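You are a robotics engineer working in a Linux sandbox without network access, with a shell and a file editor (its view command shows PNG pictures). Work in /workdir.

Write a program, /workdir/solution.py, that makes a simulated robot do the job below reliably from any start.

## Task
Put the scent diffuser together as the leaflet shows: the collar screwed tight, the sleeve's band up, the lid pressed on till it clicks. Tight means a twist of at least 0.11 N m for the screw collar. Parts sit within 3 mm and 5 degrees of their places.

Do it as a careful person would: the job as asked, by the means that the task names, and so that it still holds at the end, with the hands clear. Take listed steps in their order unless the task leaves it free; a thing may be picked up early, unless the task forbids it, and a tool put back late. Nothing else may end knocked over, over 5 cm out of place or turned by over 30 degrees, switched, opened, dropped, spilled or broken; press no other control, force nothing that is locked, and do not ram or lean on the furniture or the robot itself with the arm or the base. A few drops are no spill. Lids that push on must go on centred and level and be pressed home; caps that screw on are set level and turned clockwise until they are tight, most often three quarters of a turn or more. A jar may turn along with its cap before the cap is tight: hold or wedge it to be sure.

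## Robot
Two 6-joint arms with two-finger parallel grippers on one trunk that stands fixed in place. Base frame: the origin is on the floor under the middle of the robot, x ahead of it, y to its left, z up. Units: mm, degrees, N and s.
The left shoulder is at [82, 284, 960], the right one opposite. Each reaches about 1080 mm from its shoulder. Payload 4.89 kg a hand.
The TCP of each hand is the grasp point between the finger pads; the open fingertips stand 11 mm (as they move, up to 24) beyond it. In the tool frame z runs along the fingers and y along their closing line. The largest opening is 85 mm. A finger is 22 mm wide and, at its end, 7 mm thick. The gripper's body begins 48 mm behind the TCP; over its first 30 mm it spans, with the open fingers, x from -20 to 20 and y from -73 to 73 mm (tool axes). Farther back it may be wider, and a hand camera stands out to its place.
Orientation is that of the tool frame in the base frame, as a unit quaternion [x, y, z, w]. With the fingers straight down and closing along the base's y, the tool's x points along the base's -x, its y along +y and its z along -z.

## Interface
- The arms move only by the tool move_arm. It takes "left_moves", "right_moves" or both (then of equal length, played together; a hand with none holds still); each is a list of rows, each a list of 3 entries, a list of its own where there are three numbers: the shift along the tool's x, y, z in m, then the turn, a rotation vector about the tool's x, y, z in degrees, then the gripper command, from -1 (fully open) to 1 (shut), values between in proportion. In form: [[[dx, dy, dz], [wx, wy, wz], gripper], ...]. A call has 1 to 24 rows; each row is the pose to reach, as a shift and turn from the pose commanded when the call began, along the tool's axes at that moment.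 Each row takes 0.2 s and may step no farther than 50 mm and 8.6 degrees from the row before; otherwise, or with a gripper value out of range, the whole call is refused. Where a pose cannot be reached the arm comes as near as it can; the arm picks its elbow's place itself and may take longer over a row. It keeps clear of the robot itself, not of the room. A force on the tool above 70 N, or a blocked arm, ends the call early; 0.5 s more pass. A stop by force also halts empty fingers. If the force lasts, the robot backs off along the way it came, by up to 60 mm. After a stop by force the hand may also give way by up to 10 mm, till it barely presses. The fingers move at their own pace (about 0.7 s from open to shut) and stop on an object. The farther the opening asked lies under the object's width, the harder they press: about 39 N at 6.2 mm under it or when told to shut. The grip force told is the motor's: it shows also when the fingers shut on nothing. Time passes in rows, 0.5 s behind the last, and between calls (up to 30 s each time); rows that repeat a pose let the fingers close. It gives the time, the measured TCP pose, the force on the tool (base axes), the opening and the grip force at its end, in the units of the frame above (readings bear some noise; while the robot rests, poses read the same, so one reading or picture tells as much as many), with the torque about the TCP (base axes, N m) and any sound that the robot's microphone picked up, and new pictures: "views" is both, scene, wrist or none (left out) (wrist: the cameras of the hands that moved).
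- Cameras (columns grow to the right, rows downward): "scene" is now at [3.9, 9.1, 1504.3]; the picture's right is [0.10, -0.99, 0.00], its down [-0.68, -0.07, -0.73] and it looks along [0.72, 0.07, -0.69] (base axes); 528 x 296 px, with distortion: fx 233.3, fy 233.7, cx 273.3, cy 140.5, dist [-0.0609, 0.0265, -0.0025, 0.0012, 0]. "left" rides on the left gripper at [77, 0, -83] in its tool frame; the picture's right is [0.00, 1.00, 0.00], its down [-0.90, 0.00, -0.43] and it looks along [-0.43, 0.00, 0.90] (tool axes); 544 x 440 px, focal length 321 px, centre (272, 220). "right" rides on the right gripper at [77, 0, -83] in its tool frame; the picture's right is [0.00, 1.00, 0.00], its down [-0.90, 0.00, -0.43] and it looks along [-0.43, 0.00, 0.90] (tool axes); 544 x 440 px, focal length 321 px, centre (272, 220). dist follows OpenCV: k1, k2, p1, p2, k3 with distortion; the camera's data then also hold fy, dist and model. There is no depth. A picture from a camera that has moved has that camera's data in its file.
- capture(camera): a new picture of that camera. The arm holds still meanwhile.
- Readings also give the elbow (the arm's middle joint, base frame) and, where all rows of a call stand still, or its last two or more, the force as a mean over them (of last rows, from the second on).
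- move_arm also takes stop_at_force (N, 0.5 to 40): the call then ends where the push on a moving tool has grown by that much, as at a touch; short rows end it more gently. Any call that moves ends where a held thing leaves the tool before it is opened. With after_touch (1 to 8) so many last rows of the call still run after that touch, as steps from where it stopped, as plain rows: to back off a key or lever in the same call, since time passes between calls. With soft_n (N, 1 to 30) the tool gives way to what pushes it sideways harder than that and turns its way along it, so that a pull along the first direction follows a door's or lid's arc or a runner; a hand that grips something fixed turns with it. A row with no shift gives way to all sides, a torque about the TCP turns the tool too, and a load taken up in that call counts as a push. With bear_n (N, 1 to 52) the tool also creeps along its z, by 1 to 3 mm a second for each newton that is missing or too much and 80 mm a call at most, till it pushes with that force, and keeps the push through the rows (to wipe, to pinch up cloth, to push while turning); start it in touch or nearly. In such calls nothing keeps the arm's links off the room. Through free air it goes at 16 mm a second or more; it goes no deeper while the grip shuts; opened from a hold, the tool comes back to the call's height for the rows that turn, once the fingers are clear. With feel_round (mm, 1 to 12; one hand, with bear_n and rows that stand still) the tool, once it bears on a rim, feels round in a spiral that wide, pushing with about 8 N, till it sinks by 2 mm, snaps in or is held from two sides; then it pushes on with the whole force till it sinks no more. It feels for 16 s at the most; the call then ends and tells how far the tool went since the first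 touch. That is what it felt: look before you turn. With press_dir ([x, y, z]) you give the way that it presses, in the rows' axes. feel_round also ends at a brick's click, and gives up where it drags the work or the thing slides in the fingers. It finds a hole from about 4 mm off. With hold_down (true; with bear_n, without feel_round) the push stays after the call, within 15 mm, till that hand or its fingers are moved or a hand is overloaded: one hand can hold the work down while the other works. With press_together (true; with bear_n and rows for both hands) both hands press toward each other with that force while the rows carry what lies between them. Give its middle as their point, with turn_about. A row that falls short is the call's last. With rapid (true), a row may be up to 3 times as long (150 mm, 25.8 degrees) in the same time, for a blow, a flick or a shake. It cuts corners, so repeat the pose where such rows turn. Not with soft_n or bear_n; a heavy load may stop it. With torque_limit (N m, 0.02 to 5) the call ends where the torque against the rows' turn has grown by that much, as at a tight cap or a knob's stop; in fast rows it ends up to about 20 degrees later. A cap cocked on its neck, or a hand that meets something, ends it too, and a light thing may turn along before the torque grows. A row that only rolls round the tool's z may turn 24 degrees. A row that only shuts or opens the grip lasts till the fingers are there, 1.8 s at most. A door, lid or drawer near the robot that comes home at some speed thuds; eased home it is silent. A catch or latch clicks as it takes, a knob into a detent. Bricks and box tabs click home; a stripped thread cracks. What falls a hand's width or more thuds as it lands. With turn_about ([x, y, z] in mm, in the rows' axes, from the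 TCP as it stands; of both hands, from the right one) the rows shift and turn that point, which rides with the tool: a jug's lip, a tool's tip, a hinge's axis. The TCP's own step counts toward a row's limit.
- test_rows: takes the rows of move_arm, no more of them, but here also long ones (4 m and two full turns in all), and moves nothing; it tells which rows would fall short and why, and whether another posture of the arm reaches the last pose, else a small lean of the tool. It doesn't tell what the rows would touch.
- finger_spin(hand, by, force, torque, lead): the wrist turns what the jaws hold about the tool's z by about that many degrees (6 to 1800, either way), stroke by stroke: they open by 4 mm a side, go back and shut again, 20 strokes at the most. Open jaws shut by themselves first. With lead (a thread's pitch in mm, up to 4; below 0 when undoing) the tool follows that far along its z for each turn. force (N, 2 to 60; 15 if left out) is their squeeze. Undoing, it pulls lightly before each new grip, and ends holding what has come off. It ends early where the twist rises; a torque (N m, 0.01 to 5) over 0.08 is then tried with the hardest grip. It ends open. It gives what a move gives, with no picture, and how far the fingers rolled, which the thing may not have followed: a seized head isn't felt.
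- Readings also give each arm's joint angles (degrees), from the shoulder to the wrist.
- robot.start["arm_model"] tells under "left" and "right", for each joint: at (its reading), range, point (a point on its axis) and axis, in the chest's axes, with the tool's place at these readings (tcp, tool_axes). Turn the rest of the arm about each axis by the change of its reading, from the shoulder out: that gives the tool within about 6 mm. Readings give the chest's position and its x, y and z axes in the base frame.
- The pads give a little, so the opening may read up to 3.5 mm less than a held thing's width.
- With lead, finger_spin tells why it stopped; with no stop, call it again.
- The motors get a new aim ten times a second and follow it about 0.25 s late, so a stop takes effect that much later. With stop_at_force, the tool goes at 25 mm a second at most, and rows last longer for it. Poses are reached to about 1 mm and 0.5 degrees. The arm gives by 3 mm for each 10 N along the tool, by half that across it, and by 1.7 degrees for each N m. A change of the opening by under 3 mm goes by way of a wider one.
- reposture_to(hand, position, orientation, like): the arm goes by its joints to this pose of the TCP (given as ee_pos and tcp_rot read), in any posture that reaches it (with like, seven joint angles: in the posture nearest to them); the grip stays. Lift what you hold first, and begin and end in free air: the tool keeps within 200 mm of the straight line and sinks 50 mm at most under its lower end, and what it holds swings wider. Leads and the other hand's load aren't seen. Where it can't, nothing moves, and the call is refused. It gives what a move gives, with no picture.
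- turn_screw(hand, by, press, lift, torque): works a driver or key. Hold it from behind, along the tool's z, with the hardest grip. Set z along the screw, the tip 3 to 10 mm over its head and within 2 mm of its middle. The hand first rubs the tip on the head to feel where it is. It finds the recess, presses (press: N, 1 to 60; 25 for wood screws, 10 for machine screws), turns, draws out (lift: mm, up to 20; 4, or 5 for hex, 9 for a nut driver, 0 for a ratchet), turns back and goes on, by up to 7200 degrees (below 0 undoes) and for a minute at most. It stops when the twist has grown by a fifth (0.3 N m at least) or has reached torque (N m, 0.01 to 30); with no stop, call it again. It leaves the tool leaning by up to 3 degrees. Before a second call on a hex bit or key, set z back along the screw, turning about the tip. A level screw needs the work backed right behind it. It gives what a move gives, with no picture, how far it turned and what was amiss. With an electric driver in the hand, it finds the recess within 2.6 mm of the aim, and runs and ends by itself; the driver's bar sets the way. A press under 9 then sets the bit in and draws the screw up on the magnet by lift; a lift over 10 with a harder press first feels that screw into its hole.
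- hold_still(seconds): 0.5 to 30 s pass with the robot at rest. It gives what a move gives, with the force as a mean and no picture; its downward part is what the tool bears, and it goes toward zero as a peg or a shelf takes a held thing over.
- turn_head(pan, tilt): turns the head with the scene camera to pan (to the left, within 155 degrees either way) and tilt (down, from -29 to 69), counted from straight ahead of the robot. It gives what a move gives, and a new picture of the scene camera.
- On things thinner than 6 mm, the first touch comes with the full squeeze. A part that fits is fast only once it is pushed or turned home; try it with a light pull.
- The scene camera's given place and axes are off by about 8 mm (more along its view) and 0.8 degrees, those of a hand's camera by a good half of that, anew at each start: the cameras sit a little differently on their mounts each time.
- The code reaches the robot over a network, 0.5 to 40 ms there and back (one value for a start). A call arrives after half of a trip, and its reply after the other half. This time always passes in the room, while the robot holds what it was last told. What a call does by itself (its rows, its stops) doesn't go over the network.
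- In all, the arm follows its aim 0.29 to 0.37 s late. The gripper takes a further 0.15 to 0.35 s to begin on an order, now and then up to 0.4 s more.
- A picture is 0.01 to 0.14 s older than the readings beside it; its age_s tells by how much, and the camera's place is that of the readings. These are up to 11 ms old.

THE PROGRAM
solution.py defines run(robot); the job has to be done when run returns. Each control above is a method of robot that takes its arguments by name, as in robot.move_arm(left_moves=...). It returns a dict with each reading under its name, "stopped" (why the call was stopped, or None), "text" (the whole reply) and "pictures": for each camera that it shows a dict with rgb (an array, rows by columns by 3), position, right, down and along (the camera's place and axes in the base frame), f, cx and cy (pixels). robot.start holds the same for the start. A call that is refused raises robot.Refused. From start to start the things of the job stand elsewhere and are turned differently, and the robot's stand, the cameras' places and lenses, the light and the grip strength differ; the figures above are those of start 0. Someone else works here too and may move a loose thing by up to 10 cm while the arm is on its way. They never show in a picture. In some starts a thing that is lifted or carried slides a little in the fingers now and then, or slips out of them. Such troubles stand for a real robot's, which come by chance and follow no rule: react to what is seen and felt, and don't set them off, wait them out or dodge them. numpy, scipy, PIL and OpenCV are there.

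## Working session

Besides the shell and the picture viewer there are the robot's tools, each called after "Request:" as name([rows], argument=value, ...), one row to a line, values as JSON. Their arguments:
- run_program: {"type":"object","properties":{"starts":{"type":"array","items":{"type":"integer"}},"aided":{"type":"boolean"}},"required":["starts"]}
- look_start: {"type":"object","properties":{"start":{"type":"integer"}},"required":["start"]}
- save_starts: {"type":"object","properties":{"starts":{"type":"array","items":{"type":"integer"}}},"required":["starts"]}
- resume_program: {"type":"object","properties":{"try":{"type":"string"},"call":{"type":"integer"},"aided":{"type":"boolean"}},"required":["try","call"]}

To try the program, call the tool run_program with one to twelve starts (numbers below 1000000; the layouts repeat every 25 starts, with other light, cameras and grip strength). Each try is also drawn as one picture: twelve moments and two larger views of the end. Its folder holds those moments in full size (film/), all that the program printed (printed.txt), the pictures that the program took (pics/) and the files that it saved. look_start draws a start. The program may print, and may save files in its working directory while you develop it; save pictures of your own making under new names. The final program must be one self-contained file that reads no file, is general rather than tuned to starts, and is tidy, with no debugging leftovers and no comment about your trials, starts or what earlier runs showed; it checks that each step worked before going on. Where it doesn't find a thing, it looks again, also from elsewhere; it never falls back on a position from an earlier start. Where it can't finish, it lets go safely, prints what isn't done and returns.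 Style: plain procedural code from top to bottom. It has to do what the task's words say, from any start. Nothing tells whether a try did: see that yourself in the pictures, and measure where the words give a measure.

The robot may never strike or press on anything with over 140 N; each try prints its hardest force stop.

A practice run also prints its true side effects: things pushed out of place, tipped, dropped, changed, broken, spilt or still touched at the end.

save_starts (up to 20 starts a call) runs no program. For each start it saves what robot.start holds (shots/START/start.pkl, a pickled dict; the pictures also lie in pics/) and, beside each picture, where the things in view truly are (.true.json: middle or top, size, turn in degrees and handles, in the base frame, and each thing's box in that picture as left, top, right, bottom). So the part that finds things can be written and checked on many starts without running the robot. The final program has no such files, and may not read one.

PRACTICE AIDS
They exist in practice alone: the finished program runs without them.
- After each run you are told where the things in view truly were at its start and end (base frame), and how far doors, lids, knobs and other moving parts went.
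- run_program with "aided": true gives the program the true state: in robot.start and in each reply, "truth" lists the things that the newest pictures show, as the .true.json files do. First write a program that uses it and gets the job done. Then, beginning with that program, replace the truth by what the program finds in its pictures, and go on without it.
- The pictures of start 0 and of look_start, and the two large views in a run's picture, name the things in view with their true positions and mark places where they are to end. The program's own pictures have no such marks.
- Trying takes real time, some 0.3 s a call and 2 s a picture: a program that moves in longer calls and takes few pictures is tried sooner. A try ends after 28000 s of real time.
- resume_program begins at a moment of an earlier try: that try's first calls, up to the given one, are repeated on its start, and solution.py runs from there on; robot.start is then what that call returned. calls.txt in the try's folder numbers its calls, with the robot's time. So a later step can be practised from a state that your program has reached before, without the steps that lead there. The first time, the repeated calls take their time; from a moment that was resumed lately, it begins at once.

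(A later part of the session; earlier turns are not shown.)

```bash
cd /workdir && cat src/d_move.py && cat src/e_look.py
```

```text
# ---------------------------------------------------------------- reach and clearance

DOWN = np.diag([-1.0, 1.0, -1.0])
UNKNOWN_HEIGHT = 125  # what is not bare table is taken to stand up to this high
LANE = 410  # farther to the side than this, where the hands' cameras do not look, the forearm stays high


def hand_axes(heading, tilt):
    """Fingers down and closing level, then tilted toward the heading; the camera is on the side behind."""
    return turn('yz', -tilt, heading) @ DOWN


def posture(hand, poses):
    """For tool poses: how far the arm is stretched, how far its last joint is rolled and where its forearm ends."""
    x, z = poses[..., :3, 0], poses[..., :3, 2]
    root = np.array([60, 420 * SIDE[hand], 960])
    wrist = poses[..., :3, 3] - 242 * z - root
    radius = np.hypot(wrist[..., 0], wrist[..., 1])
    pan = np.arctan2(wrist[..., 1], wrist[..., 0]) + SIDE[hand] * np.arcsin(np.minimum(134 / radius, 1))
    ahead = np.stack([np.cos(pan), np.sin(pan), 0 * pan], -1)
    across = np.cross(UP, ahead)
    link = unit(np.cross(z, across))
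    end = wrist - 100 * link
    return SimpleNamespace(stretch=np.hypot((end * ahead).sum(-1), end[..., 2]),
                           roll=np.degrees(np.arctan2((x * np.cross(z, link)).sum(-1), -(x * link).sum(-1))),
                           joints=np.stack([root + end + SIDE[hand] * way * across for way in (0, 64, 127)], -2))


def hand_balls(gap):
    """The hand as balls in the tool frame: x, y, z, radius. The first twelve are the fingers' pads."""
    half, tip = gap / 2, fingertip(gap)
    pads = [(8, half + 4, tip - 4, 4), (8, half + 5, tip - 15, 5), (7, half + 7, tip - 28, 7)]
    links = [(6, half + 12, tip - 42, 11), (6, half / 2 + 30, -50, 13), (0, 54, -70, 20), (0, 22, -70, 20)]
    paired = [(x * a, y * b, z, r) for x, y, z, r in pads + links for a in (1, -1) for b in (1, -1)]
    return np.array(paired + [(0, 0, -112, 40), (0, 0, -165, 42), (0, 0, -242, 60), (52, 0, -105, 22),
                              (80, 10, -93, 24), (80, -10, -93, 24)], float)


def load_points(job):
    """The outline of what is held, in the tool frame."""
    return outward(job.grasp, outline(job.held, UP)[::3, :3]) if job.held else None


def load_balls(job, hand):
    """The hand as it is now, with what it holds and room for that to slide down."""
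    balls = hand_balls(job.reply[hand + '_finger_gap'])
    if not job.held:
        return balls
    points = load_points(job)
    slid = points + np.multiply(downward(job, hand), RISE[job.held] - 24)
    return np.vstack([balls, np.insert(np.vstack([points, slid]), 3, 10, axis=1)])


def clearances(job, points, radii, things):
    """For groups of balls: the room left to the things, the height over the table and the dip into unknown ground."""
    over_table = points[..., 2] - radii - job.table
    room = np.full(over_table.shape, np.inf)
    for name, pose in things.items():
        room = np.minimum(room, distance_to(name, pose, points) - radii)
    dip = np.maximum(UNKNOWN_HEIGHT - over_table, 0) * (room_at(job, points) < radii + 4)
    return room.min(-1), over_table.min(-1), dip.max(-1)


def hand_clearances(job, poses, balls, things):
    points = np.einsum('...ij,kj->...ki', poses[..., :3, :3], balls[:, :3]) + poses[..., None, :3, 3]
    return clearances(job, points, balls[:, 3], things)


def reachable(job, hand, poses):
    """Tells for each tool pose whether the arm gets there with its forearm clear of everything."""
    arm = posture(hand, poses)
    outside = ((abs(arm.joints[..., 1]) > LANE) & (arm.joints[..., 2] < job.table + 420)).any(-1)
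    fits = np.array((arm.stretch > 200) & (arm.stretch < 808) & (abs(arm.roll) < 168) & ~outside)
    low = fits & (arm.joints[..., 0, 2] < job.table + 230)
    if low.any():
        room, height, dip = clearances(job, arm.joints[low], 68, scene(job))
        fits[low] = (room > 0) & (height > 15) & (dip == 0)
    return fits


def effort(job, hand, poses, gap, things, touched=(), back=70):
    """How awkward it is to bring the hand to each pose along its fingers; infinite where it cannot be done."""
    approach = np.stack([shifted(poses, -poses[:, :3, 2] * distance) for distance in np.linspace(0, back, 4)], 1)
    balls = hand_balls(gap)
    pad_room, pad_height, pad_dip = hand_clearances(job, approach, balls[:12], without(things, *touched))
    room, height, dip = hand_clearances(job, approach, balls[12:], things)
    room = np.minimum(np.minimum(pad_room + 3, room), height).min(1)
    arm = posture(hand, poses)
    tilt = np.degrees(np.arccos(np.clip(-poses[:, 2, 2], -1, 1)))
    wrist_y = poses[:, 1, 3] - 242 * poses[:, 1, 2]
    cost = (tilt + abs(arm.roll) / 10 + 2.5 * np.maximum(22 - room, 0) + np.maximum(dip, pad_dip).max(1) / 2
            + np.maximum(arm.stretch - 780, 0) / 3 + np.maximum(abs(wrist_y) - 280, 0))
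    return np.where(reachable(job, hand, approach).all(1) & (room > 5) & (pad_height[:, 0] > 0), cost, np.inf)


def between(hand, start, end, shares):
    """Poses on the straight way from start to end, turning the way that the wrist's range allows."""
    first, last = (Rotation.from_matrix(pose[:3, :3] @ DOWN).as_euler('ZYX', degrees=True) for pose in (start, end))
    short = wrapped(last - first)
    for change in (short, short - [360 * np.sign(short[0]), 0, 0]):
        probe = line_of_poses(start, end, first, change, np.linspace(0, 1, 20))
        if abs(np.diff(posture(hand, probe).roll)).max() < 180:
            break
    return line_of_poses(start, end, first, change, shares), np.linalg.norm(change)


def line_of_poses(start, end, angles, change, shares):
    poses = start + np.multiply.outer(shares, end - start)
    poses[:, :3, :3] = Rotation.from_euler('ZYX', angles + np.outer(shares, change), degrees=True).as_matrix() @ DOWN
    return poses


def climb(job, hand, pose, level, pull):
    """Two corners that lead up from a pose: straight up as far as the arm reaches, then drawn toward the shoulder."""
    column = shifted([pose] * 12, np.outer(np.linspace(0, max(level - pose[2, 3], 0), 12), UP))
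    highest = np.flatnonzero(np.r_[True, reachable(job, hand, column[1:])])[-1]
    return [column[highest], shifted(column[-1], pull * unit(np.r_[SHOULDER[hand] - pose[:2, 3], 0]))]


def route(job, hand, start, end):
    """The corners of the lowest way from start to end that clears everything."""
    balls, things = load_balls(job, hand), scene(job)
    for pull, rise in product((0, 40, 100, 200), np.r_[-1000, 0:240:8]):
        level = max(start[2, 3], end[2, 3]) + rise
        corners = climb(job, hand, start, level, pull) + climb(job, hand, end, level, pull)[::-1]
        poses = np.vstack([between(hand, corners[k], corners[k + 1], np.linspace(0, 1, count))[0]
                           for k, count in enumerate((8, 40, 8))])
        room, height, dip = hand_clearances(job, poses, balls, things)
        if min(room.min(), height.min()) > 12 and dip.max() < 65 and reachable(job, hand, poses[9:]).all():
            return corners + [end]
    raise Setback('there is no free way for the hand')


# ---------------------------------------------------------------- moving

def play(job, hand, poses, gap=None, **options):
    """One call of move_arm through these poses. It keeps track of the commanded pose and of the grip."""
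    job.gap[hand] = job.gap[hand] if gap is None else gap
    steps = [step_of(np.linalg.inv(job.aim[hand]) @ pose) for pose in poses]
    rows = [[(step[:3] / 1000).tolist(), step[3:].tolist(), 1 - 2 * job.gap[hand] / 85] for step in steps]
    reply = job.reply = job.robot.move_arm(**{hand + '_moves': rows}, **options)
    job.sounds += str(reply.get('heard', ''))
    miss = step_of(np.linalg.inv(poses[-1]) @ tool_pose(reply, hand))
    astray = reply['stopped'] or 'bear_n' in options or np.linalg.norm(miss) > 2.5
    job.aim[hand] = poses[-1] @ nudge(miss if astray else miss / 2)
    if job.held and (reply[hand + '_finger_gap'] < 6 or 'left the tool' in str(reply['stopped'])):
        name, job.held, job.focus = job.held, None, here(job, hand)[:3, 3]
        raise Setback(f'the {name} is no longer between the fingers')
    return reply


def here(job, hand):
    return tool_pose(job.reply, hand)


def glide(job, hand, end, gap=None, pace=42, **options):
    """A straight move through free air that starts and ends softly."""
    start = job.aim[hand]
    _, angle = between(hand, start, end, [1])
    rows = max(np.linalg.norm((end - start)[:3, 3]) / pace, angle / 8)
    calls = int(rows // 19) + 1
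    count = int(np.ceil(rows / calls)) + (3 if rows > 0.3 else 0) + 1
    speeds = np.minimum(np.minimum(np.arange(1, count + 1), np.arange(count, 0, -1)), 3)
    for call in range(calls):
        poses, _ = between(hand, start, end, (call + np.cumsum(speeds) / speeds.sum()) / calls)
        if play(job, hand, poses, gap, **options)['stopped']:
            raise Setback('the arm was stopped on its way: ' + job.reply['stopped'])


def travel(job, hand, end, gap=85):
    """Takes the hand to a pose, over whatever stands between. An empty hand opens to the gap on the way."""
    for corner in route(job, hand, here(job, hand), end):
        if np.linalg.norm(step_of(np.linalg.inv(here(job, hand)) @ corner)) > 2:
            glide(job, hand, corner, 0 if job.held else gap, pace=20 if job.held else 42)


def align(job, hand, pose):
    """Corrects the hand's place till it is within a fraction of a millimetre, seen from above."""
    for _ in range(4):
        if np.linalg.norm((here(job, hand) - pose)[:2, 3]) > 0.4 or abs((here(job, hand) - pose)[:3, :3]).max() > 0.008:
            glide(job, hand, pose)


def feel_to(job, hand, end, pace, force=4):
    """A slow straight move that ends at a touch. Tells whether there was one."""
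    start = job.aim[hand]
    count = int(np.linalg.norm((end - start)[:3, 3]) / pace) + 1
    poses, _ = between(hand, start, end, np.arange(1, count + 1) / count)
    return any(play(job, hand, poses[first:first + 24], stop_at_force=force)['stopped']
               for first in range(0, count, 24))


def set_fingers(job, hand, gap):
    """Opens or shuts the fingers and gives the opening. After a push, it takes back what the arm had given."""
    push = job.reply[hand + '_force'][2]
    play(job, hand, [job.aim[hand]] * 2, gap)
    if gap and push > 3:
        job.aim[hand] = tool_pose(play(job, hand, [shifted(job.aim[hand], UP * push / 2)]), hand)
    return job.reply[hand + '_finger_gap']


def downward(job, hand):
    """The way down in the tool's axes."""
    return (-job.aim[hand][2, :3]).tolist()


def snapshot(job, hand):
    view = make_view(play(job, hand, [job.aim[hand]], views='wrist'), hand)
    view.load = load_points(job)
    return view


def park(job, hand):
    travel(job, hand, pose_of([430, 430 * SIDE[hand], job.table + 380], DOWN))


def use(job, hand):
    """Clears the other arm away so that this one can work."""
    if job.active != hand:
        park(job, OTHER[hand])
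    job.active = hand


# ---------------------------------------------------------------- looking

SEARCH_ORDER = ['base', 'block', 'sleeve', 'flask', 'collar', 'lid', 'nozzle']
OVERVIEW = [(-70, 0, 480), (-35, 22, 500), (-10, -12, 480), (15, 22, 500), (50, 0, 480)]  # heading, tilt, distance


def aimed_at(point, heading, tilt, distance):
    """The tool pose from which the hand's camera looks at a point."""
    axes = hand_axes(heading, tilt)
    return pose_of(point - axes @ outward(CAMERA, UP * distance), axes)


def survey(job, hand, spot):
    """Pictures of the table around a spot, from several sides."""
    use(job, hand)
    views = []
    for heading, tilt, distance in OVERVIEW:
        pose = aimed_at([*spot[:2], job.table], heading * SIDE[hand], tilt, distance)
        pose[:2, 3] = np.clip(pose[:2, 3], [380, -320], [900, 320])
        while not reachable(job, hand, pose) and pose[0, 3] > 380:
            pose = shifted(pose, [-15, 0, 0])
        if reachable(job, hand, pose):
            travel(job, hand, pose)
            views.append(snapshot(job, hand))
    return views


def close_views(job, hand, point, sweep, count):
    """Pictures of a point from nearby, from headings that are spread over the sweep where the arm allows."""
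    use(job, hand)
    middle = bearing(point[:2] - SHOULDER[hand])
    choices = np.array(list(product(middle + np.arange(-120, 121, 10), (0, 10, 20, 30, 40), (190, 220, 260, 310))))
    poses = np.array([aimed_at(point, *choice) for choice in choices])
    cost = effort(job, hand, poses, 85, scene(job), back=0) + choices[:, 2] / 5
    room, height, _ = hand_clearances(job, poses, load_balls(job, hand), scene(job))
    cost[(room < 20) | (height < 110) | (poses[:, 2, 3] < point[2] + 50)] = np.inf
    if np.isinf(cost).all():
        raise Setback('the camera cannot get near enough')
    direction = np.sign(wrapped(middle - bearing(-here(job, hand)[:, 0]))) or 1
    views = []
    for heading in middle + direction * np.linspace(-sweep / 2, sweep / 2, count):
        travel(job, hand, poses[np.argmin(cost + abs(choices[:, 0] - heading))])
        views.append(snapshot(job, hand))
    return views


def measure(job, views, name, play):
    """A thing's pose as these views show it near its known place, or None if it is not there."""
    pose = fit_nearby(job, views, name, job.things[name], play)
    return pose if support(job, views, name, pose) > SURE else None


def in_sight(job, views, name):
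    return sum(len(visible_edges(job, view, name, job.things[name])[0]) for view in views) > 70


def gone(job, views, name):
    """Tells whether these views look onto a thing's known place and show that it is no longer there."""
    pose = job.things[name]
    points = outward(pose, outline(name, UP)[:, :3])
    views = [view for view in views if sample(clear_of_fingers(job, view), project(job, view, points)).mean() > 0.6]
    return in_sight(job, views, name) and support(job, views, name, fit_nearby(job, views, name, pose, 3)) < 0.42


def take_stock(job, views):
    """Follows the things that have shifted, forgets those that have left and searches for all that are missing."""
    for name in list(job.things):
        pose = measure(job, views, name, 9)
        if pose is not None:
            job.things[name] = pose
        elif gone(job, views, name):
            del job.things[name]
    for name in SEARCH_ORDER:
        if name not in [*job.things, *job.mounted]:
            pose = search(job, views, name)
            if pose is not None:
                job.things[name] = pose
    job.measured_by = None


def seek(job, name):
    """Finds a thing and the base, looking again from further places as long as one of them does not show."""
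    first, second = job.active, OTHER[job.active]
    left, right = (WORKPLACE + [80, 210 * side] for side in (1, -1))
    for hand, spot in [(first, job.focus), (second, job.focus), (second, WORKPLACE), (second, left), (second, right),
                       (first, right), (first, left), (first, WORKPLACE - [170, 0])]:
        take_stock(job, survey(job, hand, spot))
        if name in job.things and 'base' in job.things:
            return
    job.vain_searches += 1
    raise Setback(f'the {name if "base" in job.things else "base"} was not found')


def get_bearings(job):
    """Surveys the table with both hands, finds the things and calibrates both cameras."""
    views = {}
    for hand in SIDE:
        views[hand] = survey(job, hand, WORKPLACE + job.setbacks * np.array([15, 25 * SIDE[hand]]))
        calibrate(job, hand, views[hand])
        job.tint[hand] = table_tint(job, views[hand])
        job.table = table_height(job, views[hand])
    job.things, job.focus = {}, WORKPLACE
    take_stock(job, views['left'] + views['right'])
    map_table(job, views['left'] + views['right'])
    if 'base' not in job.things:
        seek(job, 'base')
    for hand in ('right', 'left'):
        nearest = min(job.things, key=lambda name: np.linalg.norm(job.things[name][:2, 3] - [60, 420 * SIDE[hand]]))
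        point = (2 * middle_of('base', job.things['base']) + middle_of(nearest, job.things[nearest])) / 3
        calibrate_on_parts(job, hand, views[hand] + close_views(job, hand, point, 180, 4))
        job.level[hand] = job.things['base'][2, 3]


def measure_base(job, hand):
    """Measures the base from nearby with this hand's camera. Gives the pictures, or None if they do not show it."""
    base = job.things['base']
    base[2, 3] = job.level[hand]
    top = max(HOME.get(name, 0) + height_of(name) for name in ['base', *job.mounted])
    views = close_views(job, hand, outward(base, UP * (top / 2 + 10)), 80, 2)
    pose = measure(job, views, 'base', 7.5)
    if pose is None:
        return None
    job.things['base'], job.measured_by = pose, hand
    return views


def inspect(job, hand):
    """Close pictures of the base, which is sought anew if it has left its place."""
    for _ in range(2):
        if 'base' not in job.things:
            seek(job, 'base')
        views = measure_base(job, hand)
        if views:
            return views
        job.focus = job.things.pop('base')[:3, 3]
    raise Setback('the base cannot be measured')
```

```bash
cd /workdir && sed -n 1,290p src/f_job.py
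```

```text
# ---------------------------------------------------------------- planning how to hold a part

def grasp_at(job, name, pose, heading, tilt):
    """The tool pose that holds a part with the fingers as low on it as its seat allows."""
    axes = hand_axes(heading, tilt)
    along = -axes[:, 2] @ pose[:3, 2]
    height = FINGER_FLOOR[name] + 8 * abs(along) + 11 * np.sqrt(max(1 - along ** 2, 0))
    point = outward(pose, UP * (height if along > -0.1 else min(height, height_of(name) - height)))
    point[2] = max(point[2], job.table + 2.5 + 8 * abs(axes[2, 2]) + 11 * abs(axes[2, 0]))
    return pose_of(point - axes[:, 2] * (fingertip(WIDTH[name]) - 8), axes)


def grasp_headings(name, pose):
    """The headings from which a part can be taken. The light nozzle turns into line as the fingers close."""
    if lies(pose):
        return bearing(pose[:, 2]) + np.add.outer((0, 180), range(-30, 31, 15) if name == 'nozzle' else 0).ravel()
    return bearing(pose[:, 0]) + np.arange(0, 360, 90 if name == 'flask' else 15)


def centred(grasp):
    """A part's pose in the tool frame once the fingers have squared it up between them."""
    y, z = np.array([0.0, 1.0, 0.0]), unit(grasp[:3, 2] * [1, 0, 1])
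    along = -grasp[:3, 3] @ grasp[:3, 2]
    return pose_of((grasp[:3, 3] + along * (grasp[:3, 2] - z)) * [1, 0, 1], np.c_[np.cross(y, z), y, z])


def ways_to_take(job, name, pose):
    """The ways in which either hand can take hold of a part in this pose, the handiest first.

    Ways that resemble one that has just failed count as less handy."""
    angles = list(product(grasp_headings(name, pose), range(-70, 46, 5)))
    tools = np.array([grasp_at(job, name, pose, *pair) for pair in angles])
    ways = []
    for hand in SIDE:
        costs = effort(job, hand, tools, WIDTH[name] + 20, scene(job, **{name: pose}), [name])
        costs += 100 * abs(tools[:, :3, 1] @ pose[:3, 2]) + 6 * (hand != job.active)
        for missed in job.missed[hand]:
            costs += 25 * (abs(tools - missed)[:, :3] < [0.35, 0.35, 0.35, 15]).all((1, 2))
        ways += [SimpleNamespace(cost=cost, hand=hand, heading=heading, tilt=tilt, tool=tool,
                                 grasp=centred(np.linalg.inv(tool) @ pose))
                 for cost, (heading, tilt), tool in zip(costs, angles, tools) if np.isfinite(cost)]
    return sorted(ways, key=lambda way: way.cost)


def equivalents(name, poses):
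    """All the poses of a part that are as good as these, because they differ by a turn about its axis."""
    turns = [pose_of(rotation=turn('z', angle)) for angle in range(0, 360, 90 if name == 'flask' else 15)]
    return np.array([pose @ one for pose in poses for one in turns])


def entry_height(job, name):
    """How far over its seat a part just clears what is already mounted."""
    return max(HOME.get(other, 0) + height_of(other) for other in ['base', *job.mounted]) - SEAT[name]


def placing_effort(job, hand, name, places, rise, start):
    """How awkward it is to go from the start to each of the tool poses in which a part is set down."""
    cost = np.full(len(places), np.inf)
    fit = (places[:, 2, 2] < -0.15) & (abs(places[:, 2, 1]) < 0.3)
    if fit.any():
        fit[fit] = reachable(job, hand, shifted(places[fit], UP * rise))
    if fit.any():
        swing = abs(posture(hand, places[fit]).roll - posture(hand, start).roll)
        cost[fit] = effort(job, hand, places[fit], WIDTH[name] + 14, without(scene(job), name), ['base', *job.mounted])
        cost[fit] += swing / 15 + 100 * abs(places[fit, 2, 1])
    return cost


def plan_transfer(job, name, ways, goal, rise):
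    """The best of these ways to take a part for setting it down in the goal pose, with its whole cost, or None.

    It has to work also if the part comes to sit a little askew in the fingers."""
    best, goals = None, equivalents(name, [goal])

    def placing(way, skew):
        places = goals @ np.linalg.inv(pose_of(rotation=turn('y', skew)) @ way.grasp)
        return placing_effort(job, way.hand, name, places, rise, way.tool).min()

    for way in ways:
        if best and way.cost > best.cost:
            break
        lift = max((goal - way.tool @ way.grasp)[2, 3], 0) + rise
        cost = way.cost + placing(way, 0)
        if cost < (best.cost if best else np.inf) and reachable(job, way.hand, shifted(way.tool, UP * lift)):
            if np.isfinite(placing(way, -2) + placing(way, 2)):
                best = SimpleNamespace(**{**vars(way), 'cost': cost})
    return best


def plan_mounting(job, name, pose):
    rise = entry_height(job, name) + RISE[name]
    return plan_transfer(job, name, ways_to_take(job, name, pose), seat_of(job, name), rise)


def room_around(job, name, points):
    """How far the points lie from the edge of the bare table and from all things but this one."""
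    others = without(scene(job), name)
    return np.min([room_at(job, points)] + [distance_to(other, pose, points) for other, pose in others.items()], 0)


def roomy_spots(job, name):
    """Spots of the table, well apart from each other, where a part can be set down. The roomiest come first."""
    points = np.insert(GRID[::3, ::3].reshape(-1, 2), 2, job.table + 10, axis=1)
    room = room_around(job, name, points)
    merit = np.minimum(room, 110) - np.hypot(points[:, 0] - 620, points[:, 1]) / 10
    merit[room < height_of(name) / 2 + 25] = -np.inf
    spots = []
    while len(spots) < 6 and np.isfinite(merit).any():
        spots.append(points[merit.argmax()] - UP * 10)
        merit[np.linalg.norm(points - spots[-1], axis=1) < 50] = -np.inf
    return spots


def rests_at(name, spot):
    """The poses in which a part can be left at a spot of the table."""
    tilts = [96] if name == 'nozzle' else [0, 90]
    return [shifted(resting(name, tilt, heading), spot)
            for tilt in tilts for heading in range(0, 360 if tilt else 90, 30)]


def plan_stopover(job, name, pose, stand_up=False):
    """For a part that no grasp takes to its seat: how to get it to a place from which one will, and that place.

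    Failing that, it is a place from which the part can be stood up. With stand_up, only upright places count."""
    ways, options, detours = ways_to_take(job, name, pose), [], []
    for spot in roomy_spots(job, name):
        for rest in rests_at(name, spot):
            first = None if stand_up and lies(rest) else plan_transfer(job, name, ways, rest, RISE[name])
            second = first and plan_mounting(job, name, rest)
            if second:
                options.append((first.cost + second.cost, first, rest))
            elif first and not stand_up:
                detours.append((first, rest))
        if any(cost < 350 for cost, _, _ in options):
            break
    if options:
        return min(options, key=lambda option: option[0])[1:]
    return next(((first, rest) for first, rest in detours if plan_stopover(job, name, rest, True)), None)


# ---------------------------------------------------------------- picking and placing

HOVER = 70  # how far back along its fingers the hand stops for a last look


def confirm(job, views, name):
    """Measures a part anew before it is taken, and checks that the tall things have kept their places."""
    pose = measure(job, views, name, 6)
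    if pose is None:
        job.doubted.append((name, job.things[name]))
        raise Setback(f'the {name} is not where it was')
    job.things[name] = pose
    for other in job.things:
        watched = views[-1:] if other == name else views if height_of(other) > 60 else []
        if job.setbacks < 3 and gone(job, watched, other):
            raise Setback(f'the {other} is not where it was')
    if name in BODY:
        swapped = fit_nearby(job, views, name, flipped(name, pose), 1.5)
        if support(job, views, name, swapped) > support(job, views, name, pose) + 0.02:
            job.doubted.append((name, pose))
            raise Setback(f'the {name} lies the other way round')


def pick_up(job, name, plan):
    """Takes hold of a part after a close look at it."""
    hand, heading, tilt = plan.hand, plan.heading, plan.tilt
    job.focus = middle_of(name, job.things[name])
    job.missed[hand].append(plan.tool)
    views = close_views(job, hand, job.focus, 90, 2)
    confirm(job, views, name)
    grasp = grasp_at(job, name, job.things[name], heading, tilt)
    travel(job, hand, shifted(grasp, -HOVER * grasp[:3, 2]), WIDTH[name] + 20)
    confirm(job, views + [snapshot(job, hand)], name)
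    pose = job.things[name]
    if name == 'flask' or lies(pose):
        heading = min(grasp_headings(name, pose), key=lambda other: abs(wrapped(other - heading)))
    grasp = grasp_at(job, name, pose, heading, tilt)
    if feel_to(job, hand, shifted(grasp, -6 * grasp[:3, 2]), 4.5) or feel_to(job, hand, grasp, 2):
        if np.linalg.norm((here(job, hand) - grasp)[:3, 3]) > 3:
            raise Setback(f'the hand met something on its way to the {name}')
    align(job, hand, grasp)
    if abs(set_fingers(job, hand, 0) - WIDTH[name]) > 3:
        raise Setback(f'the fingers did not close on the {name} as they should')
    job.held, job.grasp = name, centred(np.linalg.inv(here(job, hand)) @ job.things.pop(name))
    job.doubted, job.missed, job.sounds = [], {hand: [] for hand in SIDE}, ''


def follow_slide(job, view):
    """Measures how the part now sits in the fingers. Tells whether it has slid."""
    name, axes, old = job.held, view.tool[:3, :3], view.tool @ job.grasp
    wide, near, across = np.arange(-18, 18.1, 1), np.arange(-2, 2.1, 0.5), [-0.8, 0, 0.8]
    kept = best_nudge(job, [view], name, old, [near[2:-2], near, near[2:-2], [0], [0], [0]], axes)
    tried = [best_nudge(job, [view], name, shifted(old, -UP * drop), [wide, across, wide, [0], [0], [0]], axes)
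             for drop in range(4, RISE[name] - 5, 17)]
    tried = [best_nudge(job, [view], name, pose, [near, across, near, [0], [0], [0]], axes) for pose in tried]
    new = max(tried, key=lambda pose: support(job, [view], name, pose))
    grasp = centred(np.linalg.inv(view.tool) @ refine(job, [view], name, new, [3, 0.5, 3, 0, 0, 0], axes))
    slid = (support(job, [view], name, new) > support(job, [view], name, kept) + 0.07
            and np.linalg.norm((grasp - job.grasp)[:3, 3]) > 1.2)
    if slid:
        job.grasp = grasp
        view.load = load_points(job)
    return slid


def carry(job, hand, goals, rise):
    """Brings the held part to a little above the handiest of the goals and gives that one."""
    places = equivalents(job.held, goals) @ np.linalg.inv(job.grasp)
    costs = placing_effort(job, hand, job.held, places, rise, here(job, hand))
    if np.isinf(costs).all():
        raise Setback(f'the {job.held} cannot be brought to its place')
    travel(job, hand, shifted(places[costs.argmin()], UP * rise))
    return places[costs.argmin()] @ job.grasp


def target_of(job, name):
    """Where a part is to be set. The nozzle and the collar follow the flask's neck."""
    seat = seat_of(job, name)
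    if name in ('nozzle', 'collar'):
        seat[:2, 3] = outward(scene(job)['flask'], UP * height_of('flask'))[:2]
    return seat


def lower(job, hand, name, goal):
    """One go at lowering the held part into its seat from above it. Tells whether it got there."""
    place = goal @ np.linalg.inv(job.grasp)
    mouth = shifted(place, UP * (MOUTH[name] + 4))
    align(job, hand, shifted(place, UP * (here(job, hand) - place)[2, 3]))
    touched = feel_to(job, hand, mouth, 3.5)
    if follow_slide(job, snapshot(job, hand)):
        return False
    if not touched:
        align(job, hand, mouth)
        if MOUTH[name] < 25 or not feel_to(job, hand, shifted(place, UP * 8), 2.5):
            feel_to(job, hand, shifted(place, UP * -6), 1.3)
    for options in ({}, {'feel_round': 3}):
        if (here(job, hand) - place)[2, 3] > 2:
            play(job, hand, [job.aim[hand]] * 6, bear_n=7, press_dir=downward(job, hand), **options)
            if (here(job, hand) - place)[2, 3] < 3.5:
                break
    return abs((here(job, hand) - place)[2, 3]) < 3.5


def base_shifted(job, view):
    """Tells whether a view past the held part shows that the base is off its known place."""
    base = measure(job, [view], 'base', 3)
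    if base is None:
        return in_sight(job, [view], 'base')
    return np.linalg.norm((base - job.things['base'])[:2, 3]) > 1.5


def insert(job, hand, name):
    """Carries the held part to its seat and sets it in, beginning again from above where that fails."""
    failures, remeasured = 0, False
    for _ in range(9):
        goal = carry(job, hand, [target_of(job, name)], entry_height(job, name) + RISE[name])
        view = snapshot(job, hand)
        if abs(view.gap - WIDTH[name]) > 3:
            raise Setback(f'the {name} has slipped and hangs askew')
        if follow_slide(job, view):
            continue
        if not remeasured and base_shifted(job, view):
            remeasured = True
            if not measure_base(job, hand) and gone(job, [view], 'base'):
                raise Setback('the base is not where it was')
            continue
        if lower(job, hand, name, goal):
            return
        failures, remeasured = failures + 1, False
        if failures == 3:
            break
    raise Setback(f'the {name} does not go in')


def let_go(job, hand):
    """Opens the fingers and draws the hand back along them."""
    if job.held:
        job.things[job.held] = here(job, hand) @ job.grasp
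    job.held = None
    set_fingers(job, hand, min(job.reply[hand + '_finger_gap'] + 14, 85))
    glide(job, hand, shifted(job.aim[hand], -HOVER * job.aim[hand][:3, 2]), pace=20)


def set_down(job, hand, goals):
    """Leaves the held part at rest in one of these poses."""
    goal = carry(job, hand, goals, RISE[job.held] + (MOUTH['nozzle'] if job.held == 'nozzle' else 0))
    follow_slide(job, snapshot(job, hand))
    place = goal @ np.linalg.inv(job.grasp)
```

```bash
cd /workdir && sed -n 290,530p src/f_job.py; cat src/z_harness.py
```

```text
    place = goal @ np.linalg.inv(job.grasp)
    align(job, hand, shifted(place, UP * (here(job, hand) - place)[2, 3]))
    if not feel_to(job, hand, shifted(place, UP * 6), 3):
        feel_to(job, hand, shifted(place, UP * -12), 1.3, force=3)
    let_go(job, hand)


def touch_top(job, hand, name):
    """Sets the shut fingertips down on top of a part."""
    pose = scene(job)[name]
    top = np.r_[middle_of(name, pose)[:2], outward(pose, outline(name, UP)[:, :3])[:, 2].max()]
    choices = [(hand_axes(heading, tilt), [11 * np.sign(tilt), 0, fingertip(0)])
               for heading, tilt in product(range(-180, 180, 15), range(0, 46, 5))]
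    poses = np.array([pose_of(top - axes @ tip, axes) for axes, tip in choices])
    costs = effort(job, hand, poses, 0, scene(job), [name], back=30)
    costs[~reachable(job, hand, shifted(poses, UP * 20))] = np.inf
    if np.isinf(costs).all():
        raise Setback(f'the hand cannot get at the {name}')
    above = shifted(poses[costs.argmin()], UP * 20)
    travel(job, hand, above, 0)
    set_fingers(job, hand, 0)
    align(job, hand, above)
    if not feel_to(job, hand, shifted(above, UP * -30), 1.5, force=3):
        raise Setback(f'the fingers did not meet the {name}')


def drag_clear(job, name):
    """Draws a part that the fingers cannot get round to a handier place, with the fingertips on top of it."""
    pose = job.things[name]
    hand = min(SIDE, key=lambda hand: np.linalg.norm(pose[:2, 3] - SHOULDER[hand]))
    points = outward(pose, outline(name, UP)[:, :3])
    rolls = lies(pose) and name != 'flask'
    angles = bearing(pose[:, 2]) + np.arange(0, 360, 180 if rolls else 15)
    best_merit, path = -np.inf, None
    for angle in angles:
        shifts = np.outer(np.arange(0, 89, 4), turn('z', angle)[:, 0])
        room = room_around(job, name, points + shifts[:, None]).min(1)
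        far = np.linalg.norm((middle_of(name, pose) + shifts)[:, :2] - SHOULDER[hand], axis=1)
        merit = np.minimum(room, 35) + 3 * np.minimum.accumulate(room) - np.maximum(far - 850, 0) / 2
        if merit[5:].max() > best_merit:
            best_merit, path = merit[5:].max(), shifts[:6 + merit[5:].argmax()]
    use(job, hand)
    touch_top(job, hand, name)
    play(job, hand, [shifted(job.aim[hand], shift) for shift in [path[0], *path]], bear_n=4,
         press_dir=downward(job, hand))
    glide(job, hand, shifted(job.aim[hand], UP * 40), pace=10)
    job.focus = job.things.pop(name)[:3, 3]


def sits(job, name, pose, heights=SEAT):
    """Tells whether a part in this pose is centred and level on the base, and at least as deep as the heights say."""
    miss = middle_of(name, pose) - middle_of(name, seat_of(job, name, heights))
    return np.hypot(*miss[:2]) < 3 and HOME[name] - heights[name] - 3 < miss[2] < 3 and lean(pose) < 5


def check_seat(job, hand, name, heights=SEAT):
    """Looks whether a part sits as it should and notes it as mounted if so."""
    views = inspect(job, hand)
    near = np.arange(-3, 3.1, 1)
    pose = best_nudge(job, views, name, seat_of(job, name), [near, near, np.arange(-8, 9, 1), [0], [0], [0]])
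    pose = refine(job, views, name, pose, [2, 2, 2, 1, 1, 2])
    if support(job, views, name, pose) < SURE - 0.06 or not sits(job, name, pose, heights):
        raise Setback(f'the {name} does not sit as it should')
    job.things.pop(name, None)
    job.mounted[name] = np.linalg.inv(job.things['base']) @ pose


def mount(job, name):
    """Takes a part from wherever it is and sets it on its seat."""
    for _ in range(5):
        if name not in job.things or 'base' not in job.things:
            seek(job, name)
        if sits(job, name, job.things[name]):
            return check_seat(job, job.active, name)
        plan = plan_mounting(job, name, job.things[name])
        if plan:
            break
        stopover = plan_stopover(job, name, job.things[name])
        if stopover:
            plan, rest = stopover
            pick_up(job, name, plan)
            set_down(job, plan.hand, [rest])
        else:
            drag_clear(job, name)
    else:
        raise Setback(f'no hand can bring the {name} to its place')
    if job.measured_by != plan.hand:
        inspect(job, plan.hand)
    pick_up(job, name, plan)
    insert(job, plan.hand, name)
    if name == 'lid':
        press_till_click(job, plan.hand, (12, 17, 22))
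    let_go(job, plan.hand)
    check_seat(job, plan.hand, name)


# ---------------------------------------------------------------- screwing and pressing

TIGHT = 0.11  # N m


def plan_strokes(job, collar):
    """The hand, tilt, first heading and sweep that turn the collar best."""
    headings = np.arange(360, -360, -10)
    best = None
    for hand, tilt in product(SIDE, range(0, 41, 4)):
        poses = np.array([grasp_at(job, 'collar', collar, heading, tilt) for heading in headings])
        free = np.isfinite(effort(job, hand, poses, 42, scene(job), job.mounted, back=45))
        for first in np.flatnonzero(free[:36]):
            sweep = 10 * (np.argmin(np.r_[free[first:first + 19], False]) - 1)
            roll = abs(posture(hand, poses[first + sweep // 20]).roll)
            cost = 2 * tilt - sweep / 4 + roll / 20 + 5 * (hand != job.active)
            if sweep >= 40 and (best is None or cost < best[0]):
                best = cost, hand, tilt, headings[first], sweep
    if best is None:
        raise Setback('no hand can turn the collar')
    return best[1:]


def turn_collar(job, hand, collar, sweep, rate, twist):
    """Turns the collar clockwise, pressing down so that the base stays put. Tells whether it stood the twist."""
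    poses = [spun('collar', collar, -angle) @ np.linalg.inv(collar) @ job.aim[hand]
             for angle in np.linspace(0, sweep, int(np.ceil(sweep / rate)) + 1)[1:]]
    reply = play(job, hand, poses, bear_n=8, press_dir=downward(job, hand), torque_limit=twist)
    return 'torque' in str(reply['stopped'])


def tighten(job):
    """Screws the collar down stroke by stroke till it is tight."""
    if job.measured_by is None:
        check_seat(job, job.active, 'collar')
    hand, tilt, heading, sweep = plan_strokes(job, scene(job)['collar'])
    if job.measured_by != hand:
        check_seat(job, hand, 'collar')
    collar = pose_of(scene(job)['collar'][:3, 3])
    grasp = grasp_at(job, 'collar', collar, heading, tilt)
    travel(job, hand, shifted(grasp, -45 * grasp[:3, 2]), 42)
    if feel_to(job, hand, grasp, 4):
        raise Setback('the hand met something on its way to the collar')
    snug, firm = False, TIGHT + 0.09
    for _ in range(1800 // sweep):
        align(job, hand, grasp)
        if abs(set_fingers(job, hand, 0) - WIDTH['collar']) > 3:
            raise Setback('the fingers did not close on the collar as they should')
        if not snug:
            snug = turn_collar(job, hand, collar, sweep, 8, TIGHT)
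        elif turn_collar(job, hand, collar, min(sweep, 46), 2, firm):
            break
        else:
            snug, firm = False, max(firm - 0.02, TIGHT + 0.03)
        lowest = grasp_at(job, 'collar', seat_of(job, 'collar', HOME), heading, tilt)[2, 3]
        grasp[2, 3] = max(here(job, hand)[2, 3], lowest)
        set_fingers(job, hand, 42)
        glide(job, hand, grasp)
    else:
        raise Setback('the collar does not get tight')
    let_go(job, hand)
    check_seat(job, hand, 'collar', HOME)


def clicked(job):
    """Tells whether the lid has been heard to snap in, and not to pop out again."""
    return job.sounds.rfind('snap') > job.sounds.rfind('pop')


def press_till_click(job, hand, forces):
    for force in forces:
        if not clicked(job):
            play(job, hand, [job.aim[hand]] * 8, bear_n=force, press_dir=downward(job, hand))


def press_lid(job):
    """Unless the lid has clicked already, presses on its knob with the shut fingertips till it does."""
    if clicked(job):
        return
    hand = job.active
    if job.measured_by != hand:
        check_seat(job, hand, 'lid')
    touch_top(job, hand, 'lid')
    press_till_click(job, hand, (24, 32, 42))
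    glide(job, hand, shifted(job.aim[hand], UP * 40), pace=15)
    if not clicked(job):
        raise Setback('the lid has not clicked')
    check_seat(job, hand, 'lid', HOME)


# ---------------------------------------------------------------- the job

def free_hand(job):
    """Gets the working hand empty and clear. What it holds is first set down."""
    hand, name = job.active, job.held
    if name:
        rests = [rest for spot in roomy_spots(job, name) for rest in rests_at(name, spot)]
        if name == 'nozzle' and 'block' in job.things:
            rests.append(shifted(job.things['block'], UP * NOZZLE_IN_BLOCK))
        if succeeds(job, set_down, hand, rests):
            return
    if job.held:
        feel_to(job, hand, shifted(job.aim[hand], UP * (job.table - here(job, hand)[2, 3])), 3)
    let_go(job, hand)


def succeeds(job, step, *arguments):
    try:
        step(job, *arguments)
    except (Setback, job.robot.Refused) as setback:
        print('Setback:', setback)
        return False
    return True


def persevere(job, step, *parts):
    """Tries a step till it works. After a setback the hand is freed and the part and the base are looked at anew."""
    for job.setbacks in range(8):
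        if succeeds(job, step, *parts):
            return True
        succeeds(job, free_hand)
        if job.vain_searches == 2:
            break
        job.measured_by = None
        for name in parts:
            job.things.pop(name, None)
    return False


def run(robot):
    aim = {hand: tool_pose(robot.start, hand) for hand in SIDE}
    job = SimpleNamespace(
        robot=robot, reply=robot.start, aim=aim, gap={hand: 85 for hand in SIDE}, active=None, sounds='', setbacks=0,
        mount={hand: np.eye(4) for hand in SIDE}, mount_weight={}, tint={}, level={}, measured_by=None,
        table=np.mean([pose[2, 3] for pose in aim.values()]) - 300, room=np.zeros((CELLS, CELLS)),
        things={}, mounted={}, doubted=[], missed={hand: [] for hand in SIDE}, vain_searches=0, held=None, grasp=None)
    steps = [('find the parts', get_bearings), ('set the flask in', mount, 'flask'),
             ('set the nozzle in', mount, 'nozzle'), ('set the collar on', mount, 'collar'),
             ('screw the collar tight', tighten), ('set the sleeve on', mount, 'sleeve'),
             ('set the lid on', mount, 'lid'), ('press the lid home', press_lid)]
    while steps and persevere(job, *steps[0][1:]):
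        steps.pop(0)
    succeeds(job, park, job.active)
    print('Not done: ' + ', '.join(step[0] for step in steps) if steps else 'The diffuser is put together.')


# ================================================================ DEV HARNESS
import pickle as _pk, time as _tm, traceback as _tb, builtins as _bi
np.set_printoptions(precision=2, suppress=True, linewidth=200)
_DROPS, _SEED, _LAY = [], 1, []
_L = SimpleNamespace(calls=[], notes=[], job=None, f=None, truth={}, seen={}, quiet=False)
_TN = {'diffuser base': 'base', 'square flask': 'flask', 'mist nozzle': 'nozzle', 'drying block': 'block', 'screw collar': 'collar', 'diffuser sleeve': 'sleeve', 'diffuser lid': 'lid'}
def _say(*a):
    _L.f.write('%3d %5.0f ' % (len(_L.calls), _L.clock) + ' '.join(str(x) for x in a) + '\n'); _L.f.flush()
def print(*a):
    _say('PRINT', *a); _bi.print(len(_L.calls), *a)
def _watch(j, h, r):
    for t in r.get('truth') or []:
        n = _TN.get(t['name'])
        if n is None or j is None: continue
        held = j.held == n
        c = inward(tool_pose(r, h), t['centre']) if held else np.array(t['centre'])
        o = _L.seen.get(n)
        if o and o[0] == held and np.linalg.norm(c - o[1]) > 2.5 and not (n == 'collar' and n in j.mounted):
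            _say('!! TRUTH', n, 'slid' if held else 'moved', (c - o[1]).round(1), 'to', t['centre'], 'tilt', o[2], '->', t['tilt'], 'down', -tool_pose(r, h)[2, :3] if held else '')
            o = None
        if not o or o[0] != held: _L.seen[n] = held, c, t['tilt']
class _Robot:
    def __init__(s, r): s.r, s.start, s.Refused = r, r.start, r.Refused
    def __getattr__(s, n):
        def call(**k):
            if n == 'move_arm' and _L.job and _L.job.held in _L.drops:
                d = _L.drops[_L.job.held]; d[0] -= 1
                rows = k.get('left_moves') or k.get('right_moves')
                if d[0] <= 0 and len(rows) > 6:
                    i = int(2 + d[1] * (len(rows) - 5))
                    for row in rows[i:i + 2]: row[2] = 1 - 2 * (WIDTH[_L.job.held] + 9) / 85
                    _say('INJECT', _L.job.held, 'row', i, 'of', len(rows), 'call', d[2]); del _L.drops[_L.job.held]
            if _L.clock > 1900: raise RuntimeError('harness time cap')
            r = getattr(s.r, n)(**k)
            q = {a: b for a, b in r.items() if a not in ('pictures', 'arm_model')}
            q['pictures'] = {c: {a: b for a, b in p.items() if a != 'rgb'} for c, p in (r.get('pictures') or {}).items()}
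            j = _L.job
            st = j and dict(things={a: b.copy() for a, b in j.things.items()}, mount=dict(j.mount), held=j.held, grasp=j.grasp, tint=dict(j.tint), table=j.table, corner=getattr(j,'corner',None), mounted={a: b.copy() for a, b in j.mounted.items()}, level=dict(j.level), active=j.active)
            _L.calls.append((n, k, q, st)); _L.clock = r.get('clock', _L.clock)
            for t in r.get('truth') or []:
                if t['name'] in _TN: _L.truth[_TN[t['name']]] = t
            h = 'left' if 'left_moves' in k else 'right'
            _watch(j, h, r)
            if n == 'move_arm' and (r['stopped'] or r.get('heard') or ('bear_n' in k and 'torque_limit' not in k)):
                _say('   call', h, r[h + '_ee_pos'], 'F', r[h + '_force'], 'T', r[h + '_wrist_torque'], 'gap', r[h + '_finger_gap'], r.get('heard') or '', (r['stopped'] or '').split('): ')[-1][:32], {a: b for a, b in k.items() if a in ('bear_n', 'feel_round')} or '')
            return r
        return call
def _err(name, pose):
    t = _L.truth.get(name)
    if t is None or pose is None: return None
    return '%s lean %.1f/%s' % ((middle_of(name, pose) - t['centre']).round(1), lean(pose), t['tilt']) + (' yaw %.1f' % wrapped(bearing(pose[:, 0]) - t['yaw'], 90) if name in ('base', 'flask', 'block') else '')
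def _wrap(name, after):
    f = globals()[name]
    def g(*a, **k):
        if isinstance(a[0], SimpleNamespace): _L.job = a[0]
        t0 = _tm.process_time(); r = f(*a, **k)
        try:
            m = after(r, *a)
            if m is not None: _say(name, m, '(%.0fs)' % (_tm.process_time() - t0) if _tm.process_time() - t0 > 2 else '')
        except Exception as e: _say(name, 'note failed', repr(e))
        return r
    globals()[name] = g
_wrap('use', lambda r, j, h: None)
_wrap('table_height', lambda r, j, v: r)
_wrap('search', lambda r, j, v, n: '%s %s %s' % (n, _err(n, r), r is not None and '%.2f' % support(j, v, n, r)))
_wrap('measure', lambda r, j, v, n, p: None if p == 9 else '%s %s %.2f' % (n, _err(n, r), support(j, v, n, j.things[n] if r is None else r)))
_wrap('gone', lambda r, j, v, n: '%s %s %s' % (n, _err(n, j.things[n]), len(v)) if r else None)
_wrap('calibrate_on_parts', lambda r, j, h, v: '%s %s ' % (h, step_of(j.mount[h])) + ' '.join('%s%s' % (n[:2], (middle_of(n, p) - _L.truth[n]['centre']).round(1)) for n, p in j.things.items() if n in _L.truth))
_wrap('plan_mounting', lambda r, j, n, *a: None if _L.quiet else '%s %s' % (n, r and (r.hand, round(r.cost), round(r.heading), r.tilt)))
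_ps = plan_stopover
def plan_stopover(j, n, p, up=False):
    if up: return _ps(j, n, p, up)
    _L.quiet = True; t0 = _tm.process_time()
    try: r = _ps(j, n, p)
    finally: _L.quiet = False
    _say('plan_stopover', n, r and (r[0].hand, round(r[0].cost), round(r[0].heading), r[0].tilt, r[1][:3, 3], r[1][:3, 2]), '(%.0fs)' % (_tm.process_time() - t0))
    return r
_wrap('plan_strokes', lambda r, j, c: r)
_wrap('turn_collar', lambda r, j, h, c, sw, rate, tw: '%s %s grip %s' % (r, tw, j.reply[h + '_finger_force']) if rate < 5 else None)
_wrap('pick_up', lambda r, j, n, p: '%s %s gap %s' % (n, _err(n, here(j, p.hand) @ j.grasp), j.reply[p.hand + '_finger_gap']))
_wrap('follow_slide', lambda r, j, v: '%s %s %s %.2f' % (j.held, r, _err(j.held, v.tool @ j.grasp), support(j, [v], j.held, v.tool @ j.grasp)))
_wrap('insert', lambda r, j, h, n: '%s off seat %s' % (n, ((here(j, h) @ j.grasp) - seat_of(j, n))[:3, 3]))
_wrap('drag_clear', lambda r, j, n: n)
_wrap('set_down', lambda r, j, h, g: 'done')
_wrap('check_seat', lambda r, j, h, n, H=SEAT: '%s off %s truth %s' % (n, middle_of(n, scene(j)[n]) - middle_of(n, seat_of(j, n, H)), _err(n, scene(j)[n])))
_mount = mount
def mount(job, name):
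    if name in _LAY and name in job.things:
        _LAY.remove(name)
        ways = ways_to_take(job, name, job.things[name])
        rests = [rest for spot in roomy_spots(job, name)[:3] for rest in rests_at(name, spot) if lies(rest)]
        for k in _L.g.permutation(len(rests)):
            plan = plan_transfer(job, name, ways, rests[k], RISE[name])
            if plan and plan.cost < 330:
                _say('LAY', name, round(plan.cost), plan.hand, plan.tilt, middle_of(name, rests[k]), bearing(rests[k][:, 2]))
                pick_up(job, name, plan); set_down(job, plan.hand, [rests[k]])
                job.focus = job.things.pop(name)[:3, 3]; seek(job, name); drag_clear(job, name)
                break
    return _mount(job, name)
_run = run
def run(robot):
    _L.f, _L.clock = open('log.txt', 'w'), 0
    g = _L.g = np.random.default_rng(int(abs(sum(robot.start['left_ee_pos']) * 10)) + _SEED)
    _L.drops = {n: [c, g.uniform(), c] for n in _DROPS for c in [g.choice([1, 1, 2])]}
    try: _run(_Robot(robot))
    except Exception: _say(_tb.format_exc()); _bi.print(_tb.format_exc()[-600:])
    _say('END cpu %.0f' % _tm.process_time())
    _pk.dump((_L.calls, _L.job.room), open('calls.pkl', 'wb'))
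```

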